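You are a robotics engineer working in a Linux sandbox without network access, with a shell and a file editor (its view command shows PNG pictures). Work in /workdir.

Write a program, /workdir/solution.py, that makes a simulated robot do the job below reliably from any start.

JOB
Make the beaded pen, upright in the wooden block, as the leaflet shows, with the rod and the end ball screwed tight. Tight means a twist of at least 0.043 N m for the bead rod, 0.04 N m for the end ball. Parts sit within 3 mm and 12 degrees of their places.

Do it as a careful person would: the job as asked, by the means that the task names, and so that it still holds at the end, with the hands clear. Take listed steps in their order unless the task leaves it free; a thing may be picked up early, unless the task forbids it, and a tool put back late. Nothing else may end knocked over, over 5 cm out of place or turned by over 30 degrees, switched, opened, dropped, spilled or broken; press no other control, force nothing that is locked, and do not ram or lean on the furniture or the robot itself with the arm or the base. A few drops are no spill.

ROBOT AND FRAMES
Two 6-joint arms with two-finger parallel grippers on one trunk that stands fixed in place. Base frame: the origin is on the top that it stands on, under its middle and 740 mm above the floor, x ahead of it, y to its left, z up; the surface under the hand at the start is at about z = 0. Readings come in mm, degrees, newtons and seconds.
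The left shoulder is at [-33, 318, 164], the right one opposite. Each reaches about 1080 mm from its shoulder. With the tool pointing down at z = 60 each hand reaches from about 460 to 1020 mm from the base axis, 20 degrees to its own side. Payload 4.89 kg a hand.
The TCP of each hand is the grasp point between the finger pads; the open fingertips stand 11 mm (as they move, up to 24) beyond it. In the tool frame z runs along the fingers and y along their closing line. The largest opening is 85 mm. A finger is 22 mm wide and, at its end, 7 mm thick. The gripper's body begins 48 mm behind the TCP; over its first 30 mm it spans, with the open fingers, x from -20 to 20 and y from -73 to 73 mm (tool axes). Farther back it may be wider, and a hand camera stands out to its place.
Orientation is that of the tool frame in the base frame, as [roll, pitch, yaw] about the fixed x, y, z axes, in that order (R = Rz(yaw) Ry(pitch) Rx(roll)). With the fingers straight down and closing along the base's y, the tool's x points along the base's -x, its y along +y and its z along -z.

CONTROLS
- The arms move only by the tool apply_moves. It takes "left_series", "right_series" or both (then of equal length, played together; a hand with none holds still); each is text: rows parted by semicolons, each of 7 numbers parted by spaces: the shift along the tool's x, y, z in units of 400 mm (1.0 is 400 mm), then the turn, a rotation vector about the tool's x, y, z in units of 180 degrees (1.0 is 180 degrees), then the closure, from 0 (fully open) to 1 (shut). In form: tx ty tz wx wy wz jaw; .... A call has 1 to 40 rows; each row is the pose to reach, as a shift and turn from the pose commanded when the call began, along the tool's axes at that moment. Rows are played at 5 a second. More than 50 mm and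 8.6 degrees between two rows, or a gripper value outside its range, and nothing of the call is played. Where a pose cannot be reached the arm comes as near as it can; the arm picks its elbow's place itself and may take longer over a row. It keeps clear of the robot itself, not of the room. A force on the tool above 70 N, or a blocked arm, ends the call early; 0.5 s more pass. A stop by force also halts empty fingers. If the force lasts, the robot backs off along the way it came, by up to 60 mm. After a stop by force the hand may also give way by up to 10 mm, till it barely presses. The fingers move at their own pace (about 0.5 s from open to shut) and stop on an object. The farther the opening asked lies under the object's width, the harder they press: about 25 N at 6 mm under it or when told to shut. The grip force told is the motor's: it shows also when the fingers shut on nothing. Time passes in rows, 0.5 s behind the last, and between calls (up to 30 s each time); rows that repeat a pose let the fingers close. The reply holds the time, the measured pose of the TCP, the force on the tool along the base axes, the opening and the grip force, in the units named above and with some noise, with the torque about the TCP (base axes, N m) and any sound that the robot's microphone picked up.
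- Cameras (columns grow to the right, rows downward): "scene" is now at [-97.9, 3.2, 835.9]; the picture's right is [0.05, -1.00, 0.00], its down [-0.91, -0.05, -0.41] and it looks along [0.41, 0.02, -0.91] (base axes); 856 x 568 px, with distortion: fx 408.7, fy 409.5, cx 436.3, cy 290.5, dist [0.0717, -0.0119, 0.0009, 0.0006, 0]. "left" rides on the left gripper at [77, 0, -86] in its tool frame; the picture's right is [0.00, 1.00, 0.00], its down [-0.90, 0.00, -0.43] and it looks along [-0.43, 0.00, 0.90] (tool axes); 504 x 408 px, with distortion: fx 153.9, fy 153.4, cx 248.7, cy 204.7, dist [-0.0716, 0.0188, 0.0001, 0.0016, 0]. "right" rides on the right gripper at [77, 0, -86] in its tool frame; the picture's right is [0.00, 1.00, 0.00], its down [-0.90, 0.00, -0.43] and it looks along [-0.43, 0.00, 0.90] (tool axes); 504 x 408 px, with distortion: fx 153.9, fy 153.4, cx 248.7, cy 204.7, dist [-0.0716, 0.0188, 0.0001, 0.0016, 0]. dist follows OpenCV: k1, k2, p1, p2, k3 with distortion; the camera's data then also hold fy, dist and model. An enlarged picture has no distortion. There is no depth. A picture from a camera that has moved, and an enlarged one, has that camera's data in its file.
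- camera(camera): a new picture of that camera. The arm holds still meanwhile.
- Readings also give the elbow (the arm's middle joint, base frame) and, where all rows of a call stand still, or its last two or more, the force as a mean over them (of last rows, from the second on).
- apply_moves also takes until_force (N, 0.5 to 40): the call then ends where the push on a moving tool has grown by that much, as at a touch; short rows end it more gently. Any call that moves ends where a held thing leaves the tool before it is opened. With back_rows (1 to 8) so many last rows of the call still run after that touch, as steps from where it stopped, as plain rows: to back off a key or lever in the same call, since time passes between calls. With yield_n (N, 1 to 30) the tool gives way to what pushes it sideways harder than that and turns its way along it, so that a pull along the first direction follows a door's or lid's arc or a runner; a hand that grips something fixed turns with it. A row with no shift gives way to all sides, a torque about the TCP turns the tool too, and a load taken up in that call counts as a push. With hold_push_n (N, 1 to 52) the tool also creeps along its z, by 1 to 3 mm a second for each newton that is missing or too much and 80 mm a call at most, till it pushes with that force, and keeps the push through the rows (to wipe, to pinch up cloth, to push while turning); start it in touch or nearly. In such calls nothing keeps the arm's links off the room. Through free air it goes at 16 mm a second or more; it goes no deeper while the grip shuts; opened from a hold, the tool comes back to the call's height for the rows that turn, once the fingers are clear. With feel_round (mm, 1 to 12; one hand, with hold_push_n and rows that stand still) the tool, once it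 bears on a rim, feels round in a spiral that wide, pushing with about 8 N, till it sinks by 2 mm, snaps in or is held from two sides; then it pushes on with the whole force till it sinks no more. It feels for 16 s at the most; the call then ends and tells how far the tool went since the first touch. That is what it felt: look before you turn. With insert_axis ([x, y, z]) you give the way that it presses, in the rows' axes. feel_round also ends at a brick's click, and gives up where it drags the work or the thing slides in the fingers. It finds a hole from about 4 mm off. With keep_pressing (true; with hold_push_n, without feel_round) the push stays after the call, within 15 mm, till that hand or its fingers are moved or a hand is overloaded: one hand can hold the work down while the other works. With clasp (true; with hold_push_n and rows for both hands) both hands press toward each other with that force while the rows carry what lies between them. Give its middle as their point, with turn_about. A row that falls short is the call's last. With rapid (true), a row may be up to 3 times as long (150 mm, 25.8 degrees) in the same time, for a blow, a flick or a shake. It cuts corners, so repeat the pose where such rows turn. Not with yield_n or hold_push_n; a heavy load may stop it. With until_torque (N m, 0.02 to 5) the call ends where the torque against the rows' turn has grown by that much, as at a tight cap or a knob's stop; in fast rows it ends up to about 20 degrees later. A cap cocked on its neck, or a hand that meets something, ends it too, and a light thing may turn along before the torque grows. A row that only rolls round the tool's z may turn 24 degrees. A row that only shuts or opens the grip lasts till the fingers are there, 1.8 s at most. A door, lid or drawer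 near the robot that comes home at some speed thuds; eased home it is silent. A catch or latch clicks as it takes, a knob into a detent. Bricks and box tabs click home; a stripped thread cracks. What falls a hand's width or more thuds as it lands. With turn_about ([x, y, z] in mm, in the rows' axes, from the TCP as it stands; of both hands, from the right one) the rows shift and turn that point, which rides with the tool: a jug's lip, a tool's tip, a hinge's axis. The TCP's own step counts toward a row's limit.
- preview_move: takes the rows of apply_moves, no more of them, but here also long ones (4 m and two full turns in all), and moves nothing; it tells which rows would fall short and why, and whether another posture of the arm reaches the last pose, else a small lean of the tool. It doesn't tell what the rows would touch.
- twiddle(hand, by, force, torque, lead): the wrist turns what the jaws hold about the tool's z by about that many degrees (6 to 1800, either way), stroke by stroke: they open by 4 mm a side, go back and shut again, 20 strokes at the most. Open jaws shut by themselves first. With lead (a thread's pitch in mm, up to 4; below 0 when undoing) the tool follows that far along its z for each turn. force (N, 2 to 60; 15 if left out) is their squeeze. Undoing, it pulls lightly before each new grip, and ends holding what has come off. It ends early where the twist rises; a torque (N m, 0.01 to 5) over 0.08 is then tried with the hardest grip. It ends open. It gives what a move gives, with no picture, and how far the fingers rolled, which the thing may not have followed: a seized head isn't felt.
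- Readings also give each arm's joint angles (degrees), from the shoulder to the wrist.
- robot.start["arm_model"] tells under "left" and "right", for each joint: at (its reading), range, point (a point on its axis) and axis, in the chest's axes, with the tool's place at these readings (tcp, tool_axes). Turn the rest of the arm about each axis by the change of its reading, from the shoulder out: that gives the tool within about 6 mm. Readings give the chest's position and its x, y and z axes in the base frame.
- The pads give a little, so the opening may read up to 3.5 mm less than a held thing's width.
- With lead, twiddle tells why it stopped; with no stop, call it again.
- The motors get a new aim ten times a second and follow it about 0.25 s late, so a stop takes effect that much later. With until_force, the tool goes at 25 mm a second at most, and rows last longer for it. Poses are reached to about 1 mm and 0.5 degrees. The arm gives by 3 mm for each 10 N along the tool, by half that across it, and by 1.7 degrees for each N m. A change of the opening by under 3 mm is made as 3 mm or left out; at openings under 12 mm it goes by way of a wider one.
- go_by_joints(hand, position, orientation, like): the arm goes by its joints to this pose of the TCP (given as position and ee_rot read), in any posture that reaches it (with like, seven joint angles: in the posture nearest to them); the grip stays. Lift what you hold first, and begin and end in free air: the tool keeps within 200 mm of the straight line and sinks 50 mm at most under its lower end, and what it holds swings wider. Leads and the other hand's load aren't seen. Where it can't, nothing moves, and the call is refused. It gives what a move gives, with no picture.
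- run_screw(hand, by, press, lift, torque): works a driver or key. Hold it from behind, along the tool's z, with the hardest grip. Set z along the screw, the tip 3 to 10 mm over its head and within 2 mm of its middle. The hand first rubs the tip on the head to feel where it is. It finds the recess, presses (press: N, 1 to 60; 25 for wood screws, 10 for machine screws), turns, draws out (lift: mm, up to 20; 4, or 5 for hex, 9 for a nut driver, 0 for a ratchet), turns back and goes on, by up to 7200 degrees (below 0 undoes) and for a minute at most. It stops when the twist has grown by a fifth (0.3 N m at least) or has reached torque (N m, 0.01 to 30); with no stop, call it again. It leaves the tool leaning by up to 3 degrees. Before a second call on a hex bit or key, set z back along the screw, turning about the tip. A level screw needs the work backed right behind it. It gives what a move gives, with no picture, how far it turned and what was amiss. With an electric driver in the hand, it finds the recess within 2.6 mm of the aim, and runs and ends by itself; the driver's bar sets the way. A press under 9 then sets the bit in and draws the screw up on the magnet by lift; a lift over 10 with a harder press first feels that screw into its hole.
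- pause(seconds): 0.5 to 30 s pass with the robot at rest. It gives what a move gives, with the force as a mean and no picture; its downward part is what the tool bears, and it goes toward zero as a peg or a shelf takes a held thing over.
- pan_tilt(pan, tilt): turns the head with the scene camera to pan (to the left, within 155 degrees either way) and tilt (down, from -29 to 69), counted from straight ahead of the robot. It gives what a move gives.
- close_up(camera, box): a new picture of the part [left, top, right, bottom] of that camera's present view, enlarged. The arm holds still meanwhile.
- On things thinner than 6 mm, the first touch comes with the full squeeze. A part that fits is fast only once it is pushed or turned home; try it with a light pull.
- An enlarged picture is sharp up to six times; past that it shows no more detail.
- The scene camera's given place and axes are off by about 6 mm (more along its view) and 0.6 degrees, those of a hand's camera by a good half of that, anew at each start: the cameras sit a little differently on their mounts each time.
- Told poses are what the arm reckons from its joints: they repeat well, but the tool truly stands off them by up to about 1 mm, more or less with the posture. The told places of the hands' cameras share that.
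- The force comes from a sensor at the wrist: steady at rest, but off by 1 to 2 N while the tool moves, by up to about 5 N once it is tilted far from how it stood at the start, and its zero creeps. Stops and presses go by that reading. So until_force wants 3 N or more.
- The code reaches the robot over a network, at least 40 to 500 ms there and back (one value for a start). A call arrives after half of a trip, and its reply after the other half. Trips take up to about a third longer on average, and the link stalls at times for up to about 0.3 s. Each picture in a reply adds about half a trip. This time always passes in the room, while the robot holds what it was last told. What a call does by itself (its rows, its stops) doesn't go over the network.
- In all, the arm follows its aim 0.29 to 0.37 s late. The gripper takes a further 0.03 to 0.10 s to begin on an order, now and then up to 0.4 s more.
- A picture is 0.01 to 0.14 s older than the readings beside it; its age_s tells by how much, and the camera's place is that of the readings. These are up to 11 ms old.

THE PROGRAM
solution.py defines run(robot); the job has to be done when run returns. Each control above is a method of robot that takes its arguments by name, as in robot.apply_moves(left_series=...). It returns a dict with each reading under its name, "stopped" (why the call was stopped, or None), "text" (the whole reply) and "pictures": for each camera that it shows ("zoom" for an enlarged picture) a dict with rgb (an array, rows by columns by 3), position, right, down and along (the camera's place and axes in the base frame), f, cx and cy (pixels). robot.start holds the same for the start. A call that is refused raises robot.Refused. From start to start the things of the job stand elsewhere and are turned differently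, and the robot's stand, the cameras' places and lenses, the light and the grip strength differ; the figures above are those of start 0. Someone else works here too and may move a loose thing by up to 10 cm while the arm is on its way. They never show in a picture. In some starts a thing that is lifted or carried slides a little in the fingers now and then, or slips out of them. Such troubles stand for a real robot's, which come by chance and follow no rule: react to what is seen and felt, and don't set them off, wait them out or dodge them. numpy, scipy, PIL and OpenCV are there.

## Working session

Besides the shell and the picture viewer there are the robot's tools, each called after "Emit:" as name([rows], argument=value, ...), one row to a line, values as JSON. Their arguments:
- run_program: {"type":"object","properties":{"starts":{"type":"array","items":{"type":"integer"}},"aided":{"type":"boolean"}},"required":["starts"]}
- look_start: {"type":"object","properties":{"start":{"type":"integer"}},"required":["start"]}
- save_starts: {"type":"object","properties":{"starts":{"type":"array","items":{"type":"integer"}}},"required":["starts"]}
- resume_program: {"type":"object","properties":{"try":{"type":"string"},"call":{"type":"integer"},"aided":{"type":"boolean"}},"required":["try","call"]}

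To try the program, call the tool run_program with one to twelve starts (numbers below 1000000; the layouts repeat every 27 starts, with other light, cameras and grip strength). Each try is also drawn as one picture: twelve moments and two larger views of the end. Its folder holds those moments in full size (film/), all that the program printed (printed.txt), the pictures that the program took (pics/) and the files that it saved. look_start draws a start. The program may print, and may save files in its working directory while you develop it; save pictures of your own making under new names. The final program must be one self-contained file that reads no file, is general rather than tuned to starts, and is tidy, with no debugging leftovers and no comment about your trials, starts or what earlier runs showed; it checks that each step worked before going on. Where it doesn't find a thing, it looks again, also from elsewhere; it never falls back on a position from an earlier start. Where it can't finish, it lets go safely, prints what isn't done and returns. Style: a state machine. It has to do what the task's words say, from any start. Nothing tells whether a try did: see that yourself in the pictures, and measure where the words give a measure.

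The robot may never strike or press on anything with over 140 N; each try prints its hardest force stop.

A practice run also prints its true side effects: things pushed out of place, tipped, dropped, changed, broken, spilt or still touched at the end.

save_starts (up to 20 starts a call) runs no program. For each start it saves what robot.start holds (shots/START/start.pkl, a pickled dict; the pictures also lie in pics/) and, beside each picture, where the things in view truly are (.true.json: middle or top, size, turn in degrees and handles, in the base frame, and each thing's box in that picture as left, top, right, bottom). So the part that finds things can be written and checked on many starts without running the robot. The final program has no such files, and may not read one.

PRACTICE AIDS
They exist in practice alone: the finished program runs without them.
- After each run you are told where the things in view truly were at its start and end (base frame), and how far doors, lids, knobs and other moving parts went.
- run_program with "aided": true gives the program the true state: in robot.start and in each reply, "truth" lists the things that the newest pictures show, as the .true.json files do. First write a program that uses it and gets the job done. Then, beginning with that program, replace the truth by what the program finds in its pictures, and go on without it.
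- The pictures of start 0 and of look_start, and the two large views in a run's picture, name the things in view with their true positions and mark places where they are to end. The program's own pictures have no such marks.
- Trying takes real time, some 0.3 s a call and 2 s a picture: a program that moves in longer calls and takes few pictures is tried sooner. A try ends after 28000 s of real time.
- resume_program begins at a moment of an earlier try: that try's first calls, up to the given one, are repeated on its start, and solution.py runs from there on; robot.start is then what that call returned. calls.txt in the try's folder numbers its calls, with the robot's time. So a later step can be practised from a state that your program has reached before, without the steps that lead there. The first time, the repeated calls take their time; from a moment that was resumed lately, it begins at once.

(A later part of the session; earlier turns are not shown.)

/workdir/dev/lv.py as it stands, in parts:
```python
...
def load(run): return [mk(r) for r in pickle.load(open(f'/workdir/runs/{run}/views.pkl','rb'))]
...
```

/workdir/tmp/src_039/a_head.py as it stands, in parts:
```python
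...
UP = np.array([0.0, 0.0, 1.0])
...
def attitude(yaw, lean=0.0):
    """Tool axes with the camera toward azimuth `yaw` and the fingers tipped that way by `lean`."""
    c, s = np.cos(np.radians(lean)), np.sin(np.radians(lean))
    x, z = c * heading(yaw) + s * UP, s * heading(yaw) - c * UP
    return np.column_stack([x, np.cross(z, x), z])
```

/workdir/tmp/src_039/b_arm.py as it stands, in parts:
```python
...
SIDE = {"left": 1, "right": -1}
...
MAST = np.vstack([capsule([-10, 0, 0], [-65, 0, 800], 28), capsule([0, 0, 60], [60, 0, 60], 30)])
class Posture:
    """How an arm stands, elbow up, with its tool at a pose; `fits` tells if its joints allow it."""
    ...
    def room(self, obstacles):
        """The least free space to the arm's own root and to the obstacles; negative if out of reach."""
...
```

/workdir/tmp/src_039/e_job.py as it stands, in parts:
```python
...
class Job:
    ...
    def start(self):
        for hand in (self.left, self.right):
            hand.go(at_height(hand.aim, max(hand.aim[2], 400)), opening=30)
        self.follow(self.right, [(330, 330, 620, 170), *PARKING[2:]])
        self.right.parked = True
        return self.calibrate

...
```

```bash
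cd /workdir && grep -n "TROUBLE" -B22 -A45 runs/039_start16/log.txt | cut -c1-260 | head -100
```

```text
257-[351]    line [ 0.28  0.02 18.3 ] [ 0.79  0.   18.3 ] 0.686 #79
258-[351] gauge [ 0.79 -0.01 17.61] [ 0.79 -0.01 17.61] -0.025 [('big teal', [128.0, -59.0, 197.0], -160.0, 2)]
259-[353] sink 183.0 False 183.1 [-0.8  0.4  0.4]
260-[354] sink 175.5 False 175.8 [-1.1  0.3 -0.1]
261-[355] sink 130.4 False 130.9 [-0.5  0.8  1.2]
262-[355] == leave 655.4
263-[356] == check 657.0
264-[359]    tint teal bead 0.692 180.3 0.477 0.82
265-[359] check teal bead [127.09 -56.93 130.  ] [-0.68  1.1   0.  ] 0.692 #80 [('wooden p', [128.0, -57.0, 23.0], -110.0, 0), ('big teal', [127.0, -57.0, 130.0], -160.0, 0)]
266-[359] == locate 660.1
267-[359] == pick 660.1
268-[360] grip 149.5 0 29.1
269-[363]    tint yellow bead 0.886 54.1 0.687 1.2
270-[363] pick yellow bead [ 261.89 -210.19   32.  ] [-0.1  -0.18  0.  ] 0.886 #81
271-[365]    tint yellow bead 0.773 37.2 0.599 0.744
272-[365] pick yellow bead [ 262.41 -210.15   32.  ] [0.52 0.04 0.  ] 0.773 #82
273-[367] gripped 14.0 21.6 [-0.5 -0.2 -0.1]
274-[368] == thread_bead 679.4
275-[369] grip 134.2 0.025 29.4
276-[370]   MOVED yellow bead [ 263. -210.   32.] [ 337. -292.   25.] -91.0 128
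277-[370]   STOP apply_moves stopped in row 5 (left hand): the held thing left the tool; the commanded pose is now the  [262.0, -210.2, 235.6] [-1.2, -0.2, -0.1]
278-[370]   SOUND heard: thud
279:[370] TROUBLE it slipped out of the left hand
280-[370] == recover 681.4
281-[371]   MOVED yellow bead [ 337. -292.   25.] [ 472. -296.    7.] -75.0 97
282-[371] LOST yellow bead 0 [('yellow b', [472.0, -296.0, 7.0], -75.0, 97)]
283-[374] board 0.336 [  54. -429.] 147.5 0.000896
284-[374] board 0.501 [180. 165.] 72.5 -0.772
285-[374] board 0.683 [ 195. -252.] 80.0 -0.00548
286-[374] layout {'block': (array([123., -60.,   0.]), 70.0), 'beads': (array([ 195., -252.,    0.]), np.float64(260.0)), 'parts': (array([180., 165.,   0.]), np.float64(252.5))}
287-[374] [('yellow b', [472.0, -296.0, 7.0], -75.0, 97)]
288-[374] == locate 686.6
289-[374] == search 686.6
290-[376] grip 119.4 0 30.0
291-[378]    tint yellow bead 0.719 233.6 0.187 0.41
292-[378]    tint yellow bead 0.347 247.6 0.0514 0.611
293-[378]    tint yellow bead 0.369 227.8 0.0611 0.629
294-[378]    tint yellow bead 0.389 234.1 0.055 0.656
295-[378]    tint yellow bead 0.314 229.7 0.0964 0.625
296-[378]    tint yellow bead 0.301 226.9 0.143 0.532
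297-[378]    tint yellow bead 0.257 196.8 0.016 0.935
298-[378]    tint yellow bead 0.226 171.8 0.00732 0.843
299-[378] search [ 262.  -210.2   18. ] #84 []
300-[379] grip 115.3 0 30.0
301-[381]    tint yellow bead 0.8 321.3 0.337 1.4
302-[381]    tint yellow bead 0.69 235.5 0.165 0.43
303-[381]    tint yellow bead 0.624 41.9 0.284 1.5
304-[381]    tint yellow bead 0.338 245.2 0.0544 0.59
305-[381]    tint yellow bead 0.34 242.8 0.0273 0.628
306-[381]    tint yellow bead 0.328 236.1 0.12 0.542
307-[381]    tint yellow bead 0.318 227.8 0.0754 0.718
308-[381]    tint yellow bead 0.286 229.0 0.123 0.549
309-[381] search [ 262.  -320.2   18. ] #85 [(array([ 243., -313.,   18.]), np.float64(0.62))]
310-[382] grip 174.2 0 30.0
311-[390] examine [ 241.71 -311.98   25.34] 0.411 [#86, #87, #88] [('yellow b', [472.0, -296.0, 7.0], -75.0, 97)]
312-[391] grip 110.4 0 30.0
313-[394]    tint yellow bead 0.354 234.9 0.113 0.475
314-[394]    tint yellow bead 0.294 232.4 0.0584 0.774
315-[394]    tint yellow bead 0.313 226.9 0.0707 0.84
316-[394]    tint yellow bead 0.365 255.0 0.0594 0.56
317-[394]    tint yellow bead 0.312 228.0 0.125 0.541
318-[394]    tint yellow bead 0.356 238.2 0.0899 0.476
319-[394]    tint yellow bead 0.223 93.1 0.00497 0.888
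320-[394]    tint yellow bead 0.192 187.1 0.0083 0.882
321-[394] search [ 152.  -210.2   18. ] #89 []
322-[395] grip 177.3 0 24.3
323-[397]    tint yellow bead 0.62 255.7 0.0426 1.4
324-[397]    tint yellow bead 0.484 256.8 0.04 1.4
--
385-[415]    tint yellow bead 0.232 229.0 0.0755 0.723
386-[415]    tint yellow bead 0.249 227.8 0.0336 1.0
387-[415]    tint yellow bead 0.247 230.0 0.0934 0.586
388-[415]    tint yellow bead 0.229 225.7 0.0853 0.853
389-[415]    tint yellow bead 0.228 236.7 0.0822 0.756
390-[415]    tint yellow bead 0.225 229.3 0.0816 0.634
391-[415] search [  42.  -210.2   18. ] #96 []
392-[416] grip 174.0 0 7.2
393-[418]    tint yellow bead 0.432 258.0 0.0382 1.5
394-[418]    tint yellow bead 0.656 54.4 0.616 1.4
395-[418]    tint yellow bead 0.522 36.1 0.548 1.1
396-[418]    tint yellow bead 0.484 256.0 0.0367 1.5
397-[418]    tint yellow bead 0.534 40.4 0.586 1.2
398-[418]    tint yellow bead 0.404 258.2 0.0423 1.5
399-[418]    tint yellow bead 0.364 51.6 0.381 1.4
400-[418]    tint yellow bead 0.348 182.0 0.299 1.3
401-[418] search [ 482.  -210.2   18. ] #97 [(array([ 468., -293.,   18.]), np.float64(0.66)), (array([ 505., -168.,   18.]), np.float64(0.52)), (array([ 507., -184.,   18.]), np.float64(0.53)), (array([ 435., -148.,   18.]), np.float64(0.36))]
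402-[419] grip 279.2 0 -11.9
403-[427] examine [ 472.2  -296.02    6.34] 0.633 [#98, #99, #100] [('yellow b', [472.0, -296.0, 7.0], -75.0, 97)]
404-[427]    tint yellow bead 0.651 53.6 0.705 1.4
405-[427] hole 85.0 -78.9
406-[427] == pick_loose 774.0
407:[427] TROUBLE the fingers find no room round it
408-[427] == recover 774.0
409-[431] board 0.333 [  54. -429.] 147.5 0.00856
410-[431] board 0.497 [180. 165.] 72.5 -0.774
411-[431] board 0.683 [ 198. -252.] 80.0 -0.017
412-[431] layout {'block': (array([123., -60.,   0.]), 70.0), 'beads': (array([ 198., -252.,    0.]), np.float64(260.0)), 'parts': (array([180., 165.,   0.]), np.float64(252.5))}
413-[431] [('yellow b', [472.0, -296.0, 7.0], -75.0, 97)]
414-[431] == locate 781.2
415-[431] == search 781.2
```

View /workdir/runs/039_start16/film.png

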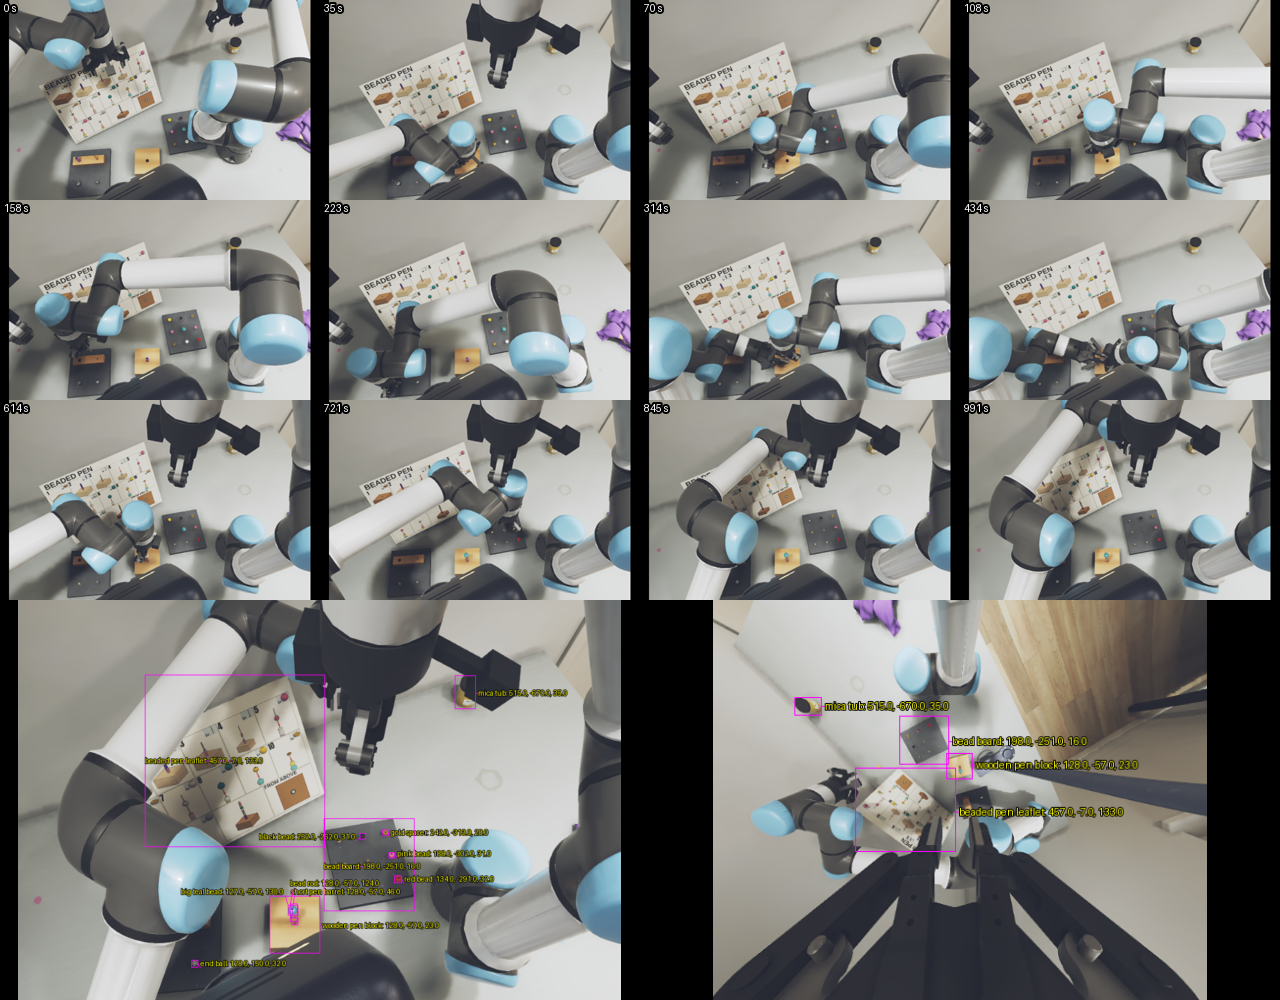

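```bash
cd /workdir && cat dev/lay.py | head -30; python3 - <<'E'
import json,glob
for s in range(20):
    fs=glob.glob(f'shots/{s}/pics/*scene*.true.json')
    if not fs: continue
    T=json.load(open(fs[0]))
    T=T if isinstance(T,list) else T.get('things',T)
    d={t['name']:t for t in T}
    L=[t for t in T if 'leaflet' in t['name']]; B=[t for t in T if 'block' in t['name']]
    print(s,[ (t['centre'],t.get('size'),t['yaw']) for t in L],[t['centre'][:2] for t in B],[(t['name'],t['centre']) for t in T if not any(k in t['name'] for k in('bead','pen','ball','spacer','cartr'))])
E
grep -n "leaflet" runs/039_start16/log.txt | head; grep "search \[\|examine" runs/039_start16/log.txt | cut -c1-120
```

```text
exec(open('/workdir/dev/lv.py').read())
import json
def layouts():
    out={}
    for s in range(20):
        T={}
        for f in glob.glob(f'/workdir/shots/{s}/pics/*.true.json'):
            d=json.load(open(f)); d=d if isinstance(d,list) else d.get('things',d)
            for t in d: T[t['name']]=t
        def c(n): return np.array(T[n]['centre'],float) if n in T else None
        L=dict(pen=at_height(c('wooden pen block'),0) if 'wooden pen block' in T else None)
        if 'pen parts board' in T: L['parts']=(at_height(c('pen parts board'),0),T['pen parts board']['yaw'])
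        elif 'short pen barrel' in T:
            t=T['short pen barrel']['yaw']; L['parts']=(at_height(c('short pen barrel')-on_board((np.zeros(3),t),BARREL.seat,0),0),t)
        if 'big teal bead' in T: L['beads']=(at_height(c('big teal bead'),0),T['big teal bead']['yaw'])
        if 'beaded pen leaflet' in T: L['leaf']=(c('beaded pen leaflet'),T['beaded pen leaflet']['yaw'])
        out[s]=L
    return out
0 [([557.0, -8.0, 133.0], [420.0, 193.0, 265.0], -92.0)] [[232.0, -26.0]] [('mica tub', [615.0, -620.0, 35.0])]
1 [([518.0, -34.0, 133.0], [420.0, 193.0, 265.0], -89.0)] [[194.0, 31.0]] [('mica tub', [565.0, -620.0, 35.0])]
2 [([510.0, -111.0, 133.0], [420.0, 193.0, 265.0], -87.0)] [[171.0, -177.0]] [('purple t-shirt', [51.0, -840.0, 28.0]), ('mica tub', [565.0, -770.0, 35.0])]
3 [([590.0, 67.0, 133.0], [420.0, 193.0, 265.0], -82.0)] [[282.0, 22.0]] [('mica tub', [665.0, -570.0, 35.0])]
4 [([617.0, 88.0, 133.0], [420.0, 193.0, 265.0], -91.0)] [[281.0, 18.0]] [('mica tub', [665.0, -570.0, 35.0])]
5 [([552.0, -93.0, 133.0], [420.0, 193.0, 265.0], -91.0)] [[252.0, -99.0]] [('mica tub', [615.0, -720.0, 35.0])]
6 [([542.0, -53.0, 133.0], [420.0, 193.0, 265.0], -84.0)] [[227.0, -49.0]] [('mica tub', [615.0, -670.0, 35.0])]
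7 [([578.0, -28.0, 133.0], [420.0, 193.0, 265.0], -86.0)] [[265.0, 52.0]] []
8 [([543.0, -144.0, 133.0], [420.0, 193.0, 265.0], -93.0)] [[233.0, -80.0]] [('mica tub', [615.0, -720.0, 35.0])]
9 [([475.0, -112.0, 133.0], [420.0, 193.0, 265.0], -92.0)] [[166.0, -103.0]] [('mica tub', [565.0, -720.0, 35.0])]
10 [([610.0, 69.0, 133.0], [420.0, 193.0, 265.0], -92.0)] [[284.0, 22.0]] [('mica tub', [665.0, -620.0, 35.0])]
11 [([565.0, 85.0, 133.0], [420.0, 193.0, 265.0], -88.0)] [[239.0, -89.0]] [('mica tub', [615.0, -670.0, 35.0])]
12 [([495.0, -85.0, 133.0], [420.0, 193.0, 265.0], -93.0)] [[165.0, -7.0]] [('mica tub', [565.0, -620.0, 35.0])]
13 [([457.0, -64.0, 133.0], [420.0, 193.0, 265.0], -87.0)] [[156.0, -40.0]] [('mica tub', [515.0, -670.0, 35.0])]
14 [([597.0, -66.0, 133.0], [420.0, 193.0, 265.0], -94.0)] [[302.0, 36.0]] [('mica tub', [665.0, -570.0, 35.0])]
15 [([542.0, 19.0, 133.0], [420.0, 193.0, 265.0], -93.0)] [[216.0, -62.0]] []
16 [([441.0, 1.0, 133.0], [420.0, 193.0, 265.0], -83.0)] [[128.0, -57.0]] [('mica tub', [515.0, -670.0, 35.0])]
17 [([561.0, -87.0, 133.0], [420.0, 193.0, 265.0], -88.0)] [[234.0, -19.0]] [('mica tub', [615.0, -620.0, 35.0])]
18 [([493.0, -37.0, 133.0], [420.0, 193.0, 265.0], -86.0)] [[205.0, -47.0]] [('mica tub', [565.0, -670.0, 35.0])]
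19 [([600.0, -52.0, 133.0], [420.0, 193.0, 265.0], -89.0)] [[297.0, -113.0]] [('mica tub', [665.0, -720.0, 35.0]), ('purple t-shirt', [151.0, -790.0, 28.0])]
[378] search [ 262.  -210.2   18. ] #84 []
[381] search [ 262.  -320.2   18. ] #85 [(array([ 243., -313.,   18.]), np.float64(0.62))]
[390] examine [ 241.71 -311.98   25.34] 0.411 [#86, #87, #88] [('yellow b', [472.0, -296.0, 7.0], -75.0, 97)]
[394] search [ 152.  -210.2   18. ] #89 []
[397] search [ 372.  -210.2   18. ] #90 [(array([ 392., -142.,   18.]), np.float64(0.46))]
[400] search [ 262.  -100.2   18. ] #91 []
[403] search [ 152.  -320.2   18. ] #92 []
[406] search [ 372.  -320.2   18. ] #93 []
[409] search [ 152.  -100.2   18. ] #94 [(array([191., -31.,  18.]), np.float64(0.33))]
[412] search [ 372.  -100.2   18. ] #95 [(array([ 392., -152.,   18.]), np.float64(0.48))]
[415] search [  42.  -210.2   18. ] #96 []
[418] search [ 482.  -210.2   18. ] #97 [(array([ 468., -293.,   18.]), np.float64(0.66)), (array([ 505., -168.,   18.])
[427] examine [ 472.2  -296.02    6.34] 0.633 [#98, #99, #100] [('yellow b', [472.0, -296.0, 7.0], -75.0, 97)]
[435] search [ 472.2  -296.02   18.  ] #102 [(array([ 469., -293.,   18.]), np.float64(0.65)), (array([ 469., -293.,   1
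[444] examine [ 472.05 -296.28    6.63] 0.64 [#103, #104, #105] [('yellow b', [472.0, -296.0, 7.0], -75.0, 97)]
[452] search [ 472.05 -296.28   18.  ] #107 [(array([ 469., -294.,   18.]), np.float64(0.65)), (array([ 468., -295.,   1
[461] examine [ 472.08 -296.04    6.52] 0.638 [#108, #109, #110] [('yellow b', [472.0, -296.0, 7.0], -75.0, 97)]
[469] search [ 472.08 -296.04   18.  ] #112 [(array([ 469., -293.,   18.]), np.float64(0.64)), (array([ 469., -293.,   1
[478] examine [ 472.   -296.26    6.58] 0.633 [#113, #114, #115] [('yellow b', [472.0, -296.0, 7.0], -75.0, 97)]
[486] search [ 472.   -296.26   18.  ] #117 [(array([ 469., -294.,   18.]), np.float64(0.65))]
[495] examine [ 471.91 -296.26    6.75] 0.632 [#118, #119, #120] [('yellow b', [472.0, -296.0, 7.0], -75.0, 97)]
[503] search [ 471.91 -296.26   18.  ] #122 [(array([ 469., -294.,   18.]), np.float64(0.64)), (array([ 469., -294.,   1
[512] examine [ 472.06 -296.2     6.52] 0.637 [#123, #124, #125] [('yellow b', [472.0, -296.0, 7.0], -75.0, 97)]
[520] search [ 472.06 -296.2    18.  ] #127 [(array([ 469., -294.,   18.]), np.float64(0.64)), (array([ 469., -294.,   1
[529] examine [ 472.06 -296.13    6.74] 0.634 [#128, #129, #130] [('yellow b', [472.0, -296.0, 7.0], -75.0, 97)]
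```

```bash
cd /workdir && cat dev/lv.py | head -20; cat > dev/t_map.py <<'E'
exec(open('/workdir/dev/lay.py').read())
B={'left':np.array([-33.,318,164]),'right':np.array([-33.,-318,164])}
def best(name,p,reach,leans):
    o='left' if name=='right' else 'right'; s=SIDE[o]
    oth=Posture(B[o],np.array([90,s*140,690.]),attitude(180+s*(125-180)),30)
    obs=np.vstack([np.vstack([MAST,oth.root,oth.limb,oth.wrist])+[0,0,0,12],oth.tool-[0,0,0,10]])
    out=[]
    for lean in leans:
        r=[min(Posture(B[name],p-reach*attitude(y,lean)[:,2]+dz*UP,attitude(y,lean),30).room(obs) for dz in(0,60,200)) for y in range(0,360,15)]
        out.append(np.mean(np.array(r)>10))
    return out
for name in B:
  for lean in (0,45):
    print(name,lean,'share of yaws with room; cols y=',list(range(400,-651,-75)))
    for x in range(600,0,-60):
        print('%4d'%x,' '.join('%3d'%round(100*best(name,np.array([x,y,20.]),19 if lean==0 else 27,[lean])[0]) for y in range(400,-651,-75)))
E
python3 dev/t_map.py
```

```text
# load recorded views
import sys,pickle,types,numpy as np,cv2,glob
_src=''.join(open(f).read() for f in sorted(glob.glob('/workdir/src/*.py')))
exec(compile(_src,'src','exec'),globals())
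def mk(r,corr=True):
    pic=dict(r['pic']); pic['rgb']=cv2.imdecode(pic['rgb'],1)
    h=types.SimpleNamespace(place=r['place'],axes=r['axes'],camera_shift=r['shift'] if corr else np.zeros(3),camera_turn=r['turn'] if corr else np.eye(3),name=r['hand'],opening=r['w'])
    v=View(pic,h); v.r=r; v.tag=r['tag']; v.hand=r['hand']; return v
def load(run): return [mk(r) for r in pickle.load(open(f'/workdir/runs/{run}/views.pkl','rb'))]
def img(v): return np.ascontiguousarray(v.rgb.astype(np.uint8)[...,::-1])
def draw(im,v,curves,col=(0,255,0),r=1,k=1,o=(0,0)):
    for w,c in curves:
        for p in v.pixels(c): cv2.circle(im,(int(round(((p[0]+.5)*k-.5-o[0])*16)),int(round(((p[1]+.5)*k-.5-o[1])*16))),r*12,col if w>0 else (0,0,255),-1,cv2.LINE_AA,4)
def mont(ims,cols,out,size=(420,340),labels=None):
    o=[]
    for k,i in enumerate(ims):
        i=cv2.resize(i,size,interpolation=cv2.INTER_AREA if i.shape[1]>size[0] else cv2.INTER_CUBIC)
        if labels: cv2.putText(i,str(labels[k]),(4,14),0,.45,(0,255,255),1)
        o.append(i)
    while len(o)%cols:o.append(np.zeros_like(o[0]))
left 0 share of yaws with room; cols y= [400, 325, 250, 175, 100, 25, -50, -125, -200, -275, -350, -425, -500, -575, -650]
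 600  92  92  92  92  92  92  92  92  92   0   0   0   0   0   0
 540  92  92  92  92  92  92  92  92  92  92   0   0   0   0   0
 480  92  92  92  92  92  92  92  92  92  92  92   0   0   0   0
 420  92  92  92  92  92  92  92  92  92   0  92   0   0   0   0
 360  92  92  92  92  92  92  92  92   0   0   0   0   0   0   0
 300   0  92  92  92  92  92  92  92   0   0   0   0   0   0   0
 240   0  92  92  92  92  92  92  92   0   0   0   0   0   0   0
 180   0   0   0  92  92  92  92  92   0   0   0   0   0   0   0
 120   0   0   0   0  92   8   0   0  79   0   0   0   0   0   0
  60   0   0   0   0  58   0   0   0   0   0   0   0   0   0   0
left 45 share of yaws with room; cols y= [400, 325, 250, 175, 100, 25, -50, -125, -200, -275, -350, -425, -500, -575, -650]
 600  92  92  92  83  71  67  58  54  46  42  29  25   4   0   0
 540  92  96  92  96  92  88  71  46  38  29  25  21  17   0   0
 480  92  96  92  96  92  92  79  50  38  33  25  17  17  12   0
 420  83  83  88  96  92  92  71  62  42  33  25  17  12  12   0
 360  79  75  75  83  92  71  62  58  50  33  25  17  12   8   4
 300  67  67  67  71  83  50  54  50  54  33  21   8   4   4   4
 240  62  58  58  62  62  54  46  42  38  33   8   4   4   4   4
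 180  54  50  46  50  54  42  38  33  25   0   4   4   4   0   0
 120  46  29  42  42  33  29  17  21  17   0   0   0   0   0   0
  60  17  12  29  29  12   0   0   4   4   0   0   0   0   0   0
right 0 share of yaws with room; cols y= [400, 325, 250, 175, 100, 25, -50, -125, -200, -275, -350, -425, -500, -575, -650]
 600   0   0  92  92  92  92  92  92  92  92  92  92  92  92  92
 540   0   0  92  92  92  92  92  92  92  92  92  92  92  92  92
 480   0  92  92  92  92  92  92  92  92  92  92  92  92  92  92
 420  92   0   0  92  92  92  92  92  92  92  92  92  92  92  92
 360   0   0   0   0  92  92  92  92  92  92  92  92  92  92  92
 300   0   0   0   0  92  92  92  92  92  92  92   0  92  92  92
 240   0   0   0   0  92  92  92  92  92  92   0   0   0  92  92
 180   0   0   0  92  92  92  92  92  92   0   0   0   0  92  92
 120   0   0   0  92   0   0  25  92   0   0   0   0   0   0  92
  60   0   0   0   0   0   0   0   0   0   0   0   0   0   0  92
right 45 share of yaws with room; cols y= [400, 325, 250, 175, 100, 25, -50, -125, -200, -275, -350, -425, -500, -575, -650]
 600  25  38  42  50  54  62  67  79  83  92  96  88  79  67  62
 540  25  25  29  38  54  71  92  92  92  92  92  92  96  92  75
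 480  25  29  33  42  58  92  96  92  92  92  92  92  92  92  96
 420  17  25  33  42  71  75  96  92  96  88  79  88  92  96  92
 360  17  29  38  58  54  62  79  83  79  75  75  75  83  92  92
 300  12  25  42  54  50  58  58  79  71  62  67  71  75  83  96
 240   4  12  42  38  46  46  50  62  58  54  58  62  71  71  83
 180   0   4   8  29  38  38  42  50  50  46  50  58  62  67  79
 120   0   0   0  17  17  17  29  33  42  38  42  46  50  62  75
  60   0   0   0  12   4   0   0  17  25  25   4  25  46  58  71
```

```bash
cd /workdir && python3 - <<'E'
import pickle,numpy as np
for s in (0,16):
    d=pickle.load(open(f'shots/{s}/start.pkl','rb'))
    for h in('left','right'): print(np.array(d['arm_model'][h]['point'][0])+d['chest position'])
E
```

```text
[ 59.9 420.2 164.1]
[  59.9 -419.8  164.1]
[ 60.  420.2 164.1]
[  60.  -419.8  164.1]
```

```bash
cd /workdir && sed -i "s/np.array(\[-33.,318,164\])/np.array([60.,420,164])/;s/np.array(\[-33.,-318,164\])/np.array([60.,-420,164])/" dev/t_map.py && python3 dev/t_map.py
```

```text
left 0 share of yaws with room; cols y= [400, 325, 250, 175, 100, 25, -50, -125, -200, -275, -350, -425, -500, -575, -650]
 600  92  92  92  92  92  92  92  92  92   0   0   0   0   0   0
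 540  92  92  92  92  92  92  92  92  92  92   0   0   0   0   0
 480  92  92  92  92  92  92  92  92  92  92   0   0   0   0   0
 420  92  92  92  92  92  92  92  92  92  92  92   0   0   0   0
 360  92  92  92  92  92  92  92  92  92  92  92   0   0   0   0
 300  92  92  92  92  92  92  92  92  92  92  92   0   0   0   0
 240   0   0  92  92  92  92  92  92  92  92  92   0   0   0   0
 180   0   0   0  92  92  92  92  92  92  92   0   0   0   0   0
 120   0   0   0  92  92   8  17  92  92  67   0   0   0   0   0
  60   0   0   0  92  62   0   0   0  83   0   0   0   0   0   0
left 45 share of yaws with room; cols y= [400, 325, 250, 175, 100, 25, -50, -125, -200, -275, -350, -425, -500, -575, -650]
 600  92  92  92  92  92  75  58  54  46  38  29  21   0   0   0
 540  96  92  92  92  92  92  71  62  50  42  33  21   8   0   0
 480  83  83  92  96  92  96  92  67  58  46  38  29  17   0   0
 420  75  79  79  88  92  92  92  79  62  50  33  21  12   0   0
 360  71  71  71  79  88  92  92  92  67  38  21  21  12   4   0
 300  58  62  67  71  83  92  92  88  54  33  25  21  17   8   0
 240  46  54  58  67  71  71  75  71  50  38  25  21  17   8   0
 180  33  42  54  54  58  50  67  58  46  38  29  17  12   0   0
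 120   0  29  42  46  33  29  46  38  42  33   0   0   0   0   0
  60   0  17  33  42  21   0   8  25  33  21   0   0   0   0   0
right 0 share of yaws with room; cols y= [400, 325, 250, 175, 100, 25, -50, -125, -200, -275, -350, -425, -500, -575, -650]
 600   0   0   0  92  92  92  92  92  92  92  92  92  92  92  92
 540   0   0  92  92  92  92  92  92  92  92  92  92  92  92  92
 480   0  92  92  92  92  92  92  92  92  92  92  92  92  92  92
 420   0  92  92  92  92  92  92  92  92  92  92  92  92  92  92
 360   0  92  92  92  92  92  92  92  92  92  92  92  92  92  92
 300  92  92  92  92  92  92  92  92  92  92  92  92  92  92  92
 240   0  92  92  92  92  92  92  92  92  92   0   0   0  92  92
 180   0   0  92  92  92  92  92  92  92   0   0   0   0   0  92
 120   0   0  71  92  92   8  25  92   0   0   0   0   0   0  92
  60   0   0  33   0   0   0   0  79   0   0   0   0   0   0  92
right 45 share of yaws with room; cols y= [400, 325, 250, 175, 100, 25, -50, -125, -200, -275, -350, -425, -500, -575, -650]
 600  21  29  42  46  54  67  79  92  92  96  92  96  92  96  92
 540  29  38  38  54  62  79  92  92  92  96  92  96  92  92  92
 480  33  42  50  58  75  92  92  92  92  88  83  79  83  88  96
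 420  25  33  54  67  92  92  96  92  83  79  75  75  75  79  83
 360  21  33  46  71  92  92  92  79  75  75  67  67  67  71  75
 300  21  29  46  71  92  96  83  75  71  67  62  58  58  67  71
 240  25  29  42  58  75  75  71  71  62  58  50  46  50  58  67
 180  21  29  38  50  67  67  46  58  58  50  38  38  42  50  58
 120   0  21  33  42  38  33  25  42  46  42  12   0  21  46  58
  60   0   0  25  33  25   0   0  25  38  33   0   0   0  42  54
```

```bash
cd /workdir && for d in runs/039_* runs/03[0-5]_*; do [ -f $d/log.txt ] && awk '/== seat_barrel/{s="B"} /== seat_cartridge/{s="C"} /== set_rod/{s="R"} /== thread_bead/{s="b"} /== set_ball/{s="L"} /   line/{ if(s!="b") printf "%s%s ", s, $(NF-1)} END{print ""}' $d/log.txt; done | grep . | head -40; grep -n "line" runs/039_start10/log.txt; sed -n 70,82p runs/039_start10/log.txt | cut -c1-200; cat dev/sv.py
```

```text
B0.577 C0.699 C0.598 R0.637 L0.429 
B0.588 C0.714 C0.657 R0.19 
B0.506 C0.59 C0.501 R0.544 L0.45 
B0.562 C0.689 C0.599 C0.7 C0.61 R0.641 
B0.508 C0.674 C0.672 R0.529 L0.451 
B0.561 C0.66 C0.619 R0.558 L0.567 
B0.622 C0.781 C0.773 R0.582 R0.526 R0.544 R0.549 R0.564 R0.538 R0.543 R0.553 R0.547 R0.548 R0.546 R0.527 R0.531 R0.48 R0.471 R0.449 R0.501 
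B0.589 C0.71 C0.581 R0.633 R0.635 R0.637 
B0.63 C0.594 C0.46 R0.602 R0.504 R0.482 R0.49 R0.481 R0.461 R0.474 R0.457 R0.463 R0.46 R0.468 R0.483 R0.486 R0.461 R0.469 R0.466 R0.464 
B0.597 C0.559 C0.785 R0.554 R0.5 R0.482 R0.481 R0.475 R0.483 R0.492 R0.482 R0.475 R0.479 R0.485 R0.476 R0.489 R0.481 R0.488 R0.48 R0.477 
B0.633 C0.699 C0.786 C0.548 
B0.653 C0.698 C0.635 R0.627 R0.604 R0.641 R0.628 R0.628 R0.627 R0.628 R0.625 R0.648 R0.639 
B0.539 C0.443 C0.611 R0.625 R0.348 R0.316 R0.352 R0.326 R0.323 R0.313 R0.299 
B0.578 C0.685 C0.763 C0.592 
B0.626 
B0.579 C0.713 C0.612 R0.654 
B0.566 
B0.626 C0.727 C0.778 R0.547 L0.552 
B0.509 C0.655 C0.628 R0.525 L0.512 L0.487 L0.501 L0.498 L0.494 L0.504 L0.493 L0.498 
B0.649 C0.734 C0.648 R0.601 L0.54 L0.541 L0.545 
B0.493 C0.458 C0.619 R0.633 L0.5 
B0.608 C0.695 C0.779 R0.597 L0.583 L0.602 L0.592 
40:[66]    line [-0.1 -0.3 -0.4] [ 0.  -0.  -0.4] 0.588 #21
62:[94]    line [ 0.34 -0.22  8.6 ] [-0.08 -0.    8.6 ] 0.714 #28
63:[95]    line [ 2.86 -0.2  80.07] [-0.02 -0.24 80.09] 0.657 #29
85:[120] TROUBLE the right hand did not arrive (stopped in row 3 (right hand): the force on the tool changed by as much as was asked; the commanded pose now lies on the row's line, as far along as the tool got)
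97:[129] TROUBLE the right hand did not arrive (stopped in row 3 (right hand): the force on the tool changed by as much as was asked; the commanded pose now lies on the row's line, as far along as the tool got)
108:[138] TROUBLE the right hand did not arrive (stopped in row 4 (right hand): the force on the tool changed by as much as was asked; the commanded pose now lies on the row's line, as far along as the tool got)
118:[150]    line [-5.92 -2.   56.19] [-0.11 -0.03 56.2 ] 0.19 #39
[103] check cartridge [284.2   21.47  90.  ] [ 0.59 -0.38  0.  ] 0.533 #30 [('wooden p', [284.0, 22.0, 23.0], -109.0, 0), ('brass in', [284.0, 22.0, 51.0], -127.0, 1)]
[103] == locate 190.9
[106] board 0.219 [ 60. 441.] 172.5 -0.00473
[106] board 0.568 [342. 195.] 82.5 -0.76
[106] board 0.665 [ 306. -183.] 110.0 0.00756
[106] layout {'block': (array([282.,  21.,   0.]), 70.0), 'parts': (array([342., 195.,   0.]), np.float64(262.5)), 'beads': (array([ 306., -183.,    0.]), np.float64(110.0))}
[106] == pick 195.0
[107] grip 238.7 0 30.0
[109] pick bead rod [305.52 235.28 114.  ] [ 3.56 -0.29  0.  ] 0.606 #32
[111] pick bead rod [305.64 235.32 114.  ] [0.12 0.04 0.  ] 0.644 #33
[113] gripped 2.5 15.2 [0.1 0.1 0.5]
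[114] == set_rod 214.4
[115] grip 267.4 -0.025 30.0
# sv.py run idx... : montage of recorded views with fitted outlines
exec(open('/workdir/dev/lv.py').read())
run=sys.argv[1]; R=pickle.load(open(f'/workdir/runs/{run}/views.pkl','rb'))
idx=[]; opts=[a for a in sys.argv[2:] if a[0].isalpha()]
for a in sys.argv[2:]:
    if a[0].isalpha(): continue
    if ':' in a: x,y=a.split(':'); idx+=list(range(int(x),min(int(y or 9999),len(R))))
    else: idx.append(int(a)%len(R))
ims=[]
for i in idx:
    v=mk(R[i]); im=img(v)
    if 'crop' in opts:
        ims.append(cv2.resize(im[104:304,152:352],(400,400),interpolation=cv2.INTER_CUBIC))
        if 'raw' not in opts:
            for f in R[i]['finds']: draw(ims[-1],v,f[4],k=2,o=(304,208))
        continue
    if 'raw' not in opts:
        for f in R[i]['finds']: draw(im,v,f[4])
    ims.append(im)
n=len(ims); cols=min(n,3 if n in(5,6,9) else 4 if n<=12 else 5)
sz=(400,400) if 'crop' in opts else (504,408) if cols<=3 else (420,340)
if cols==5: sz=(sz[0]*4//5,sz[1]*4//5)
mont(ims,cols,'/workdir/tmp/a.png',sz,['%d %s'%(i,[w for w in R[i]['who'] if w not in('sight','g','run')][0]) for i in idx])
```

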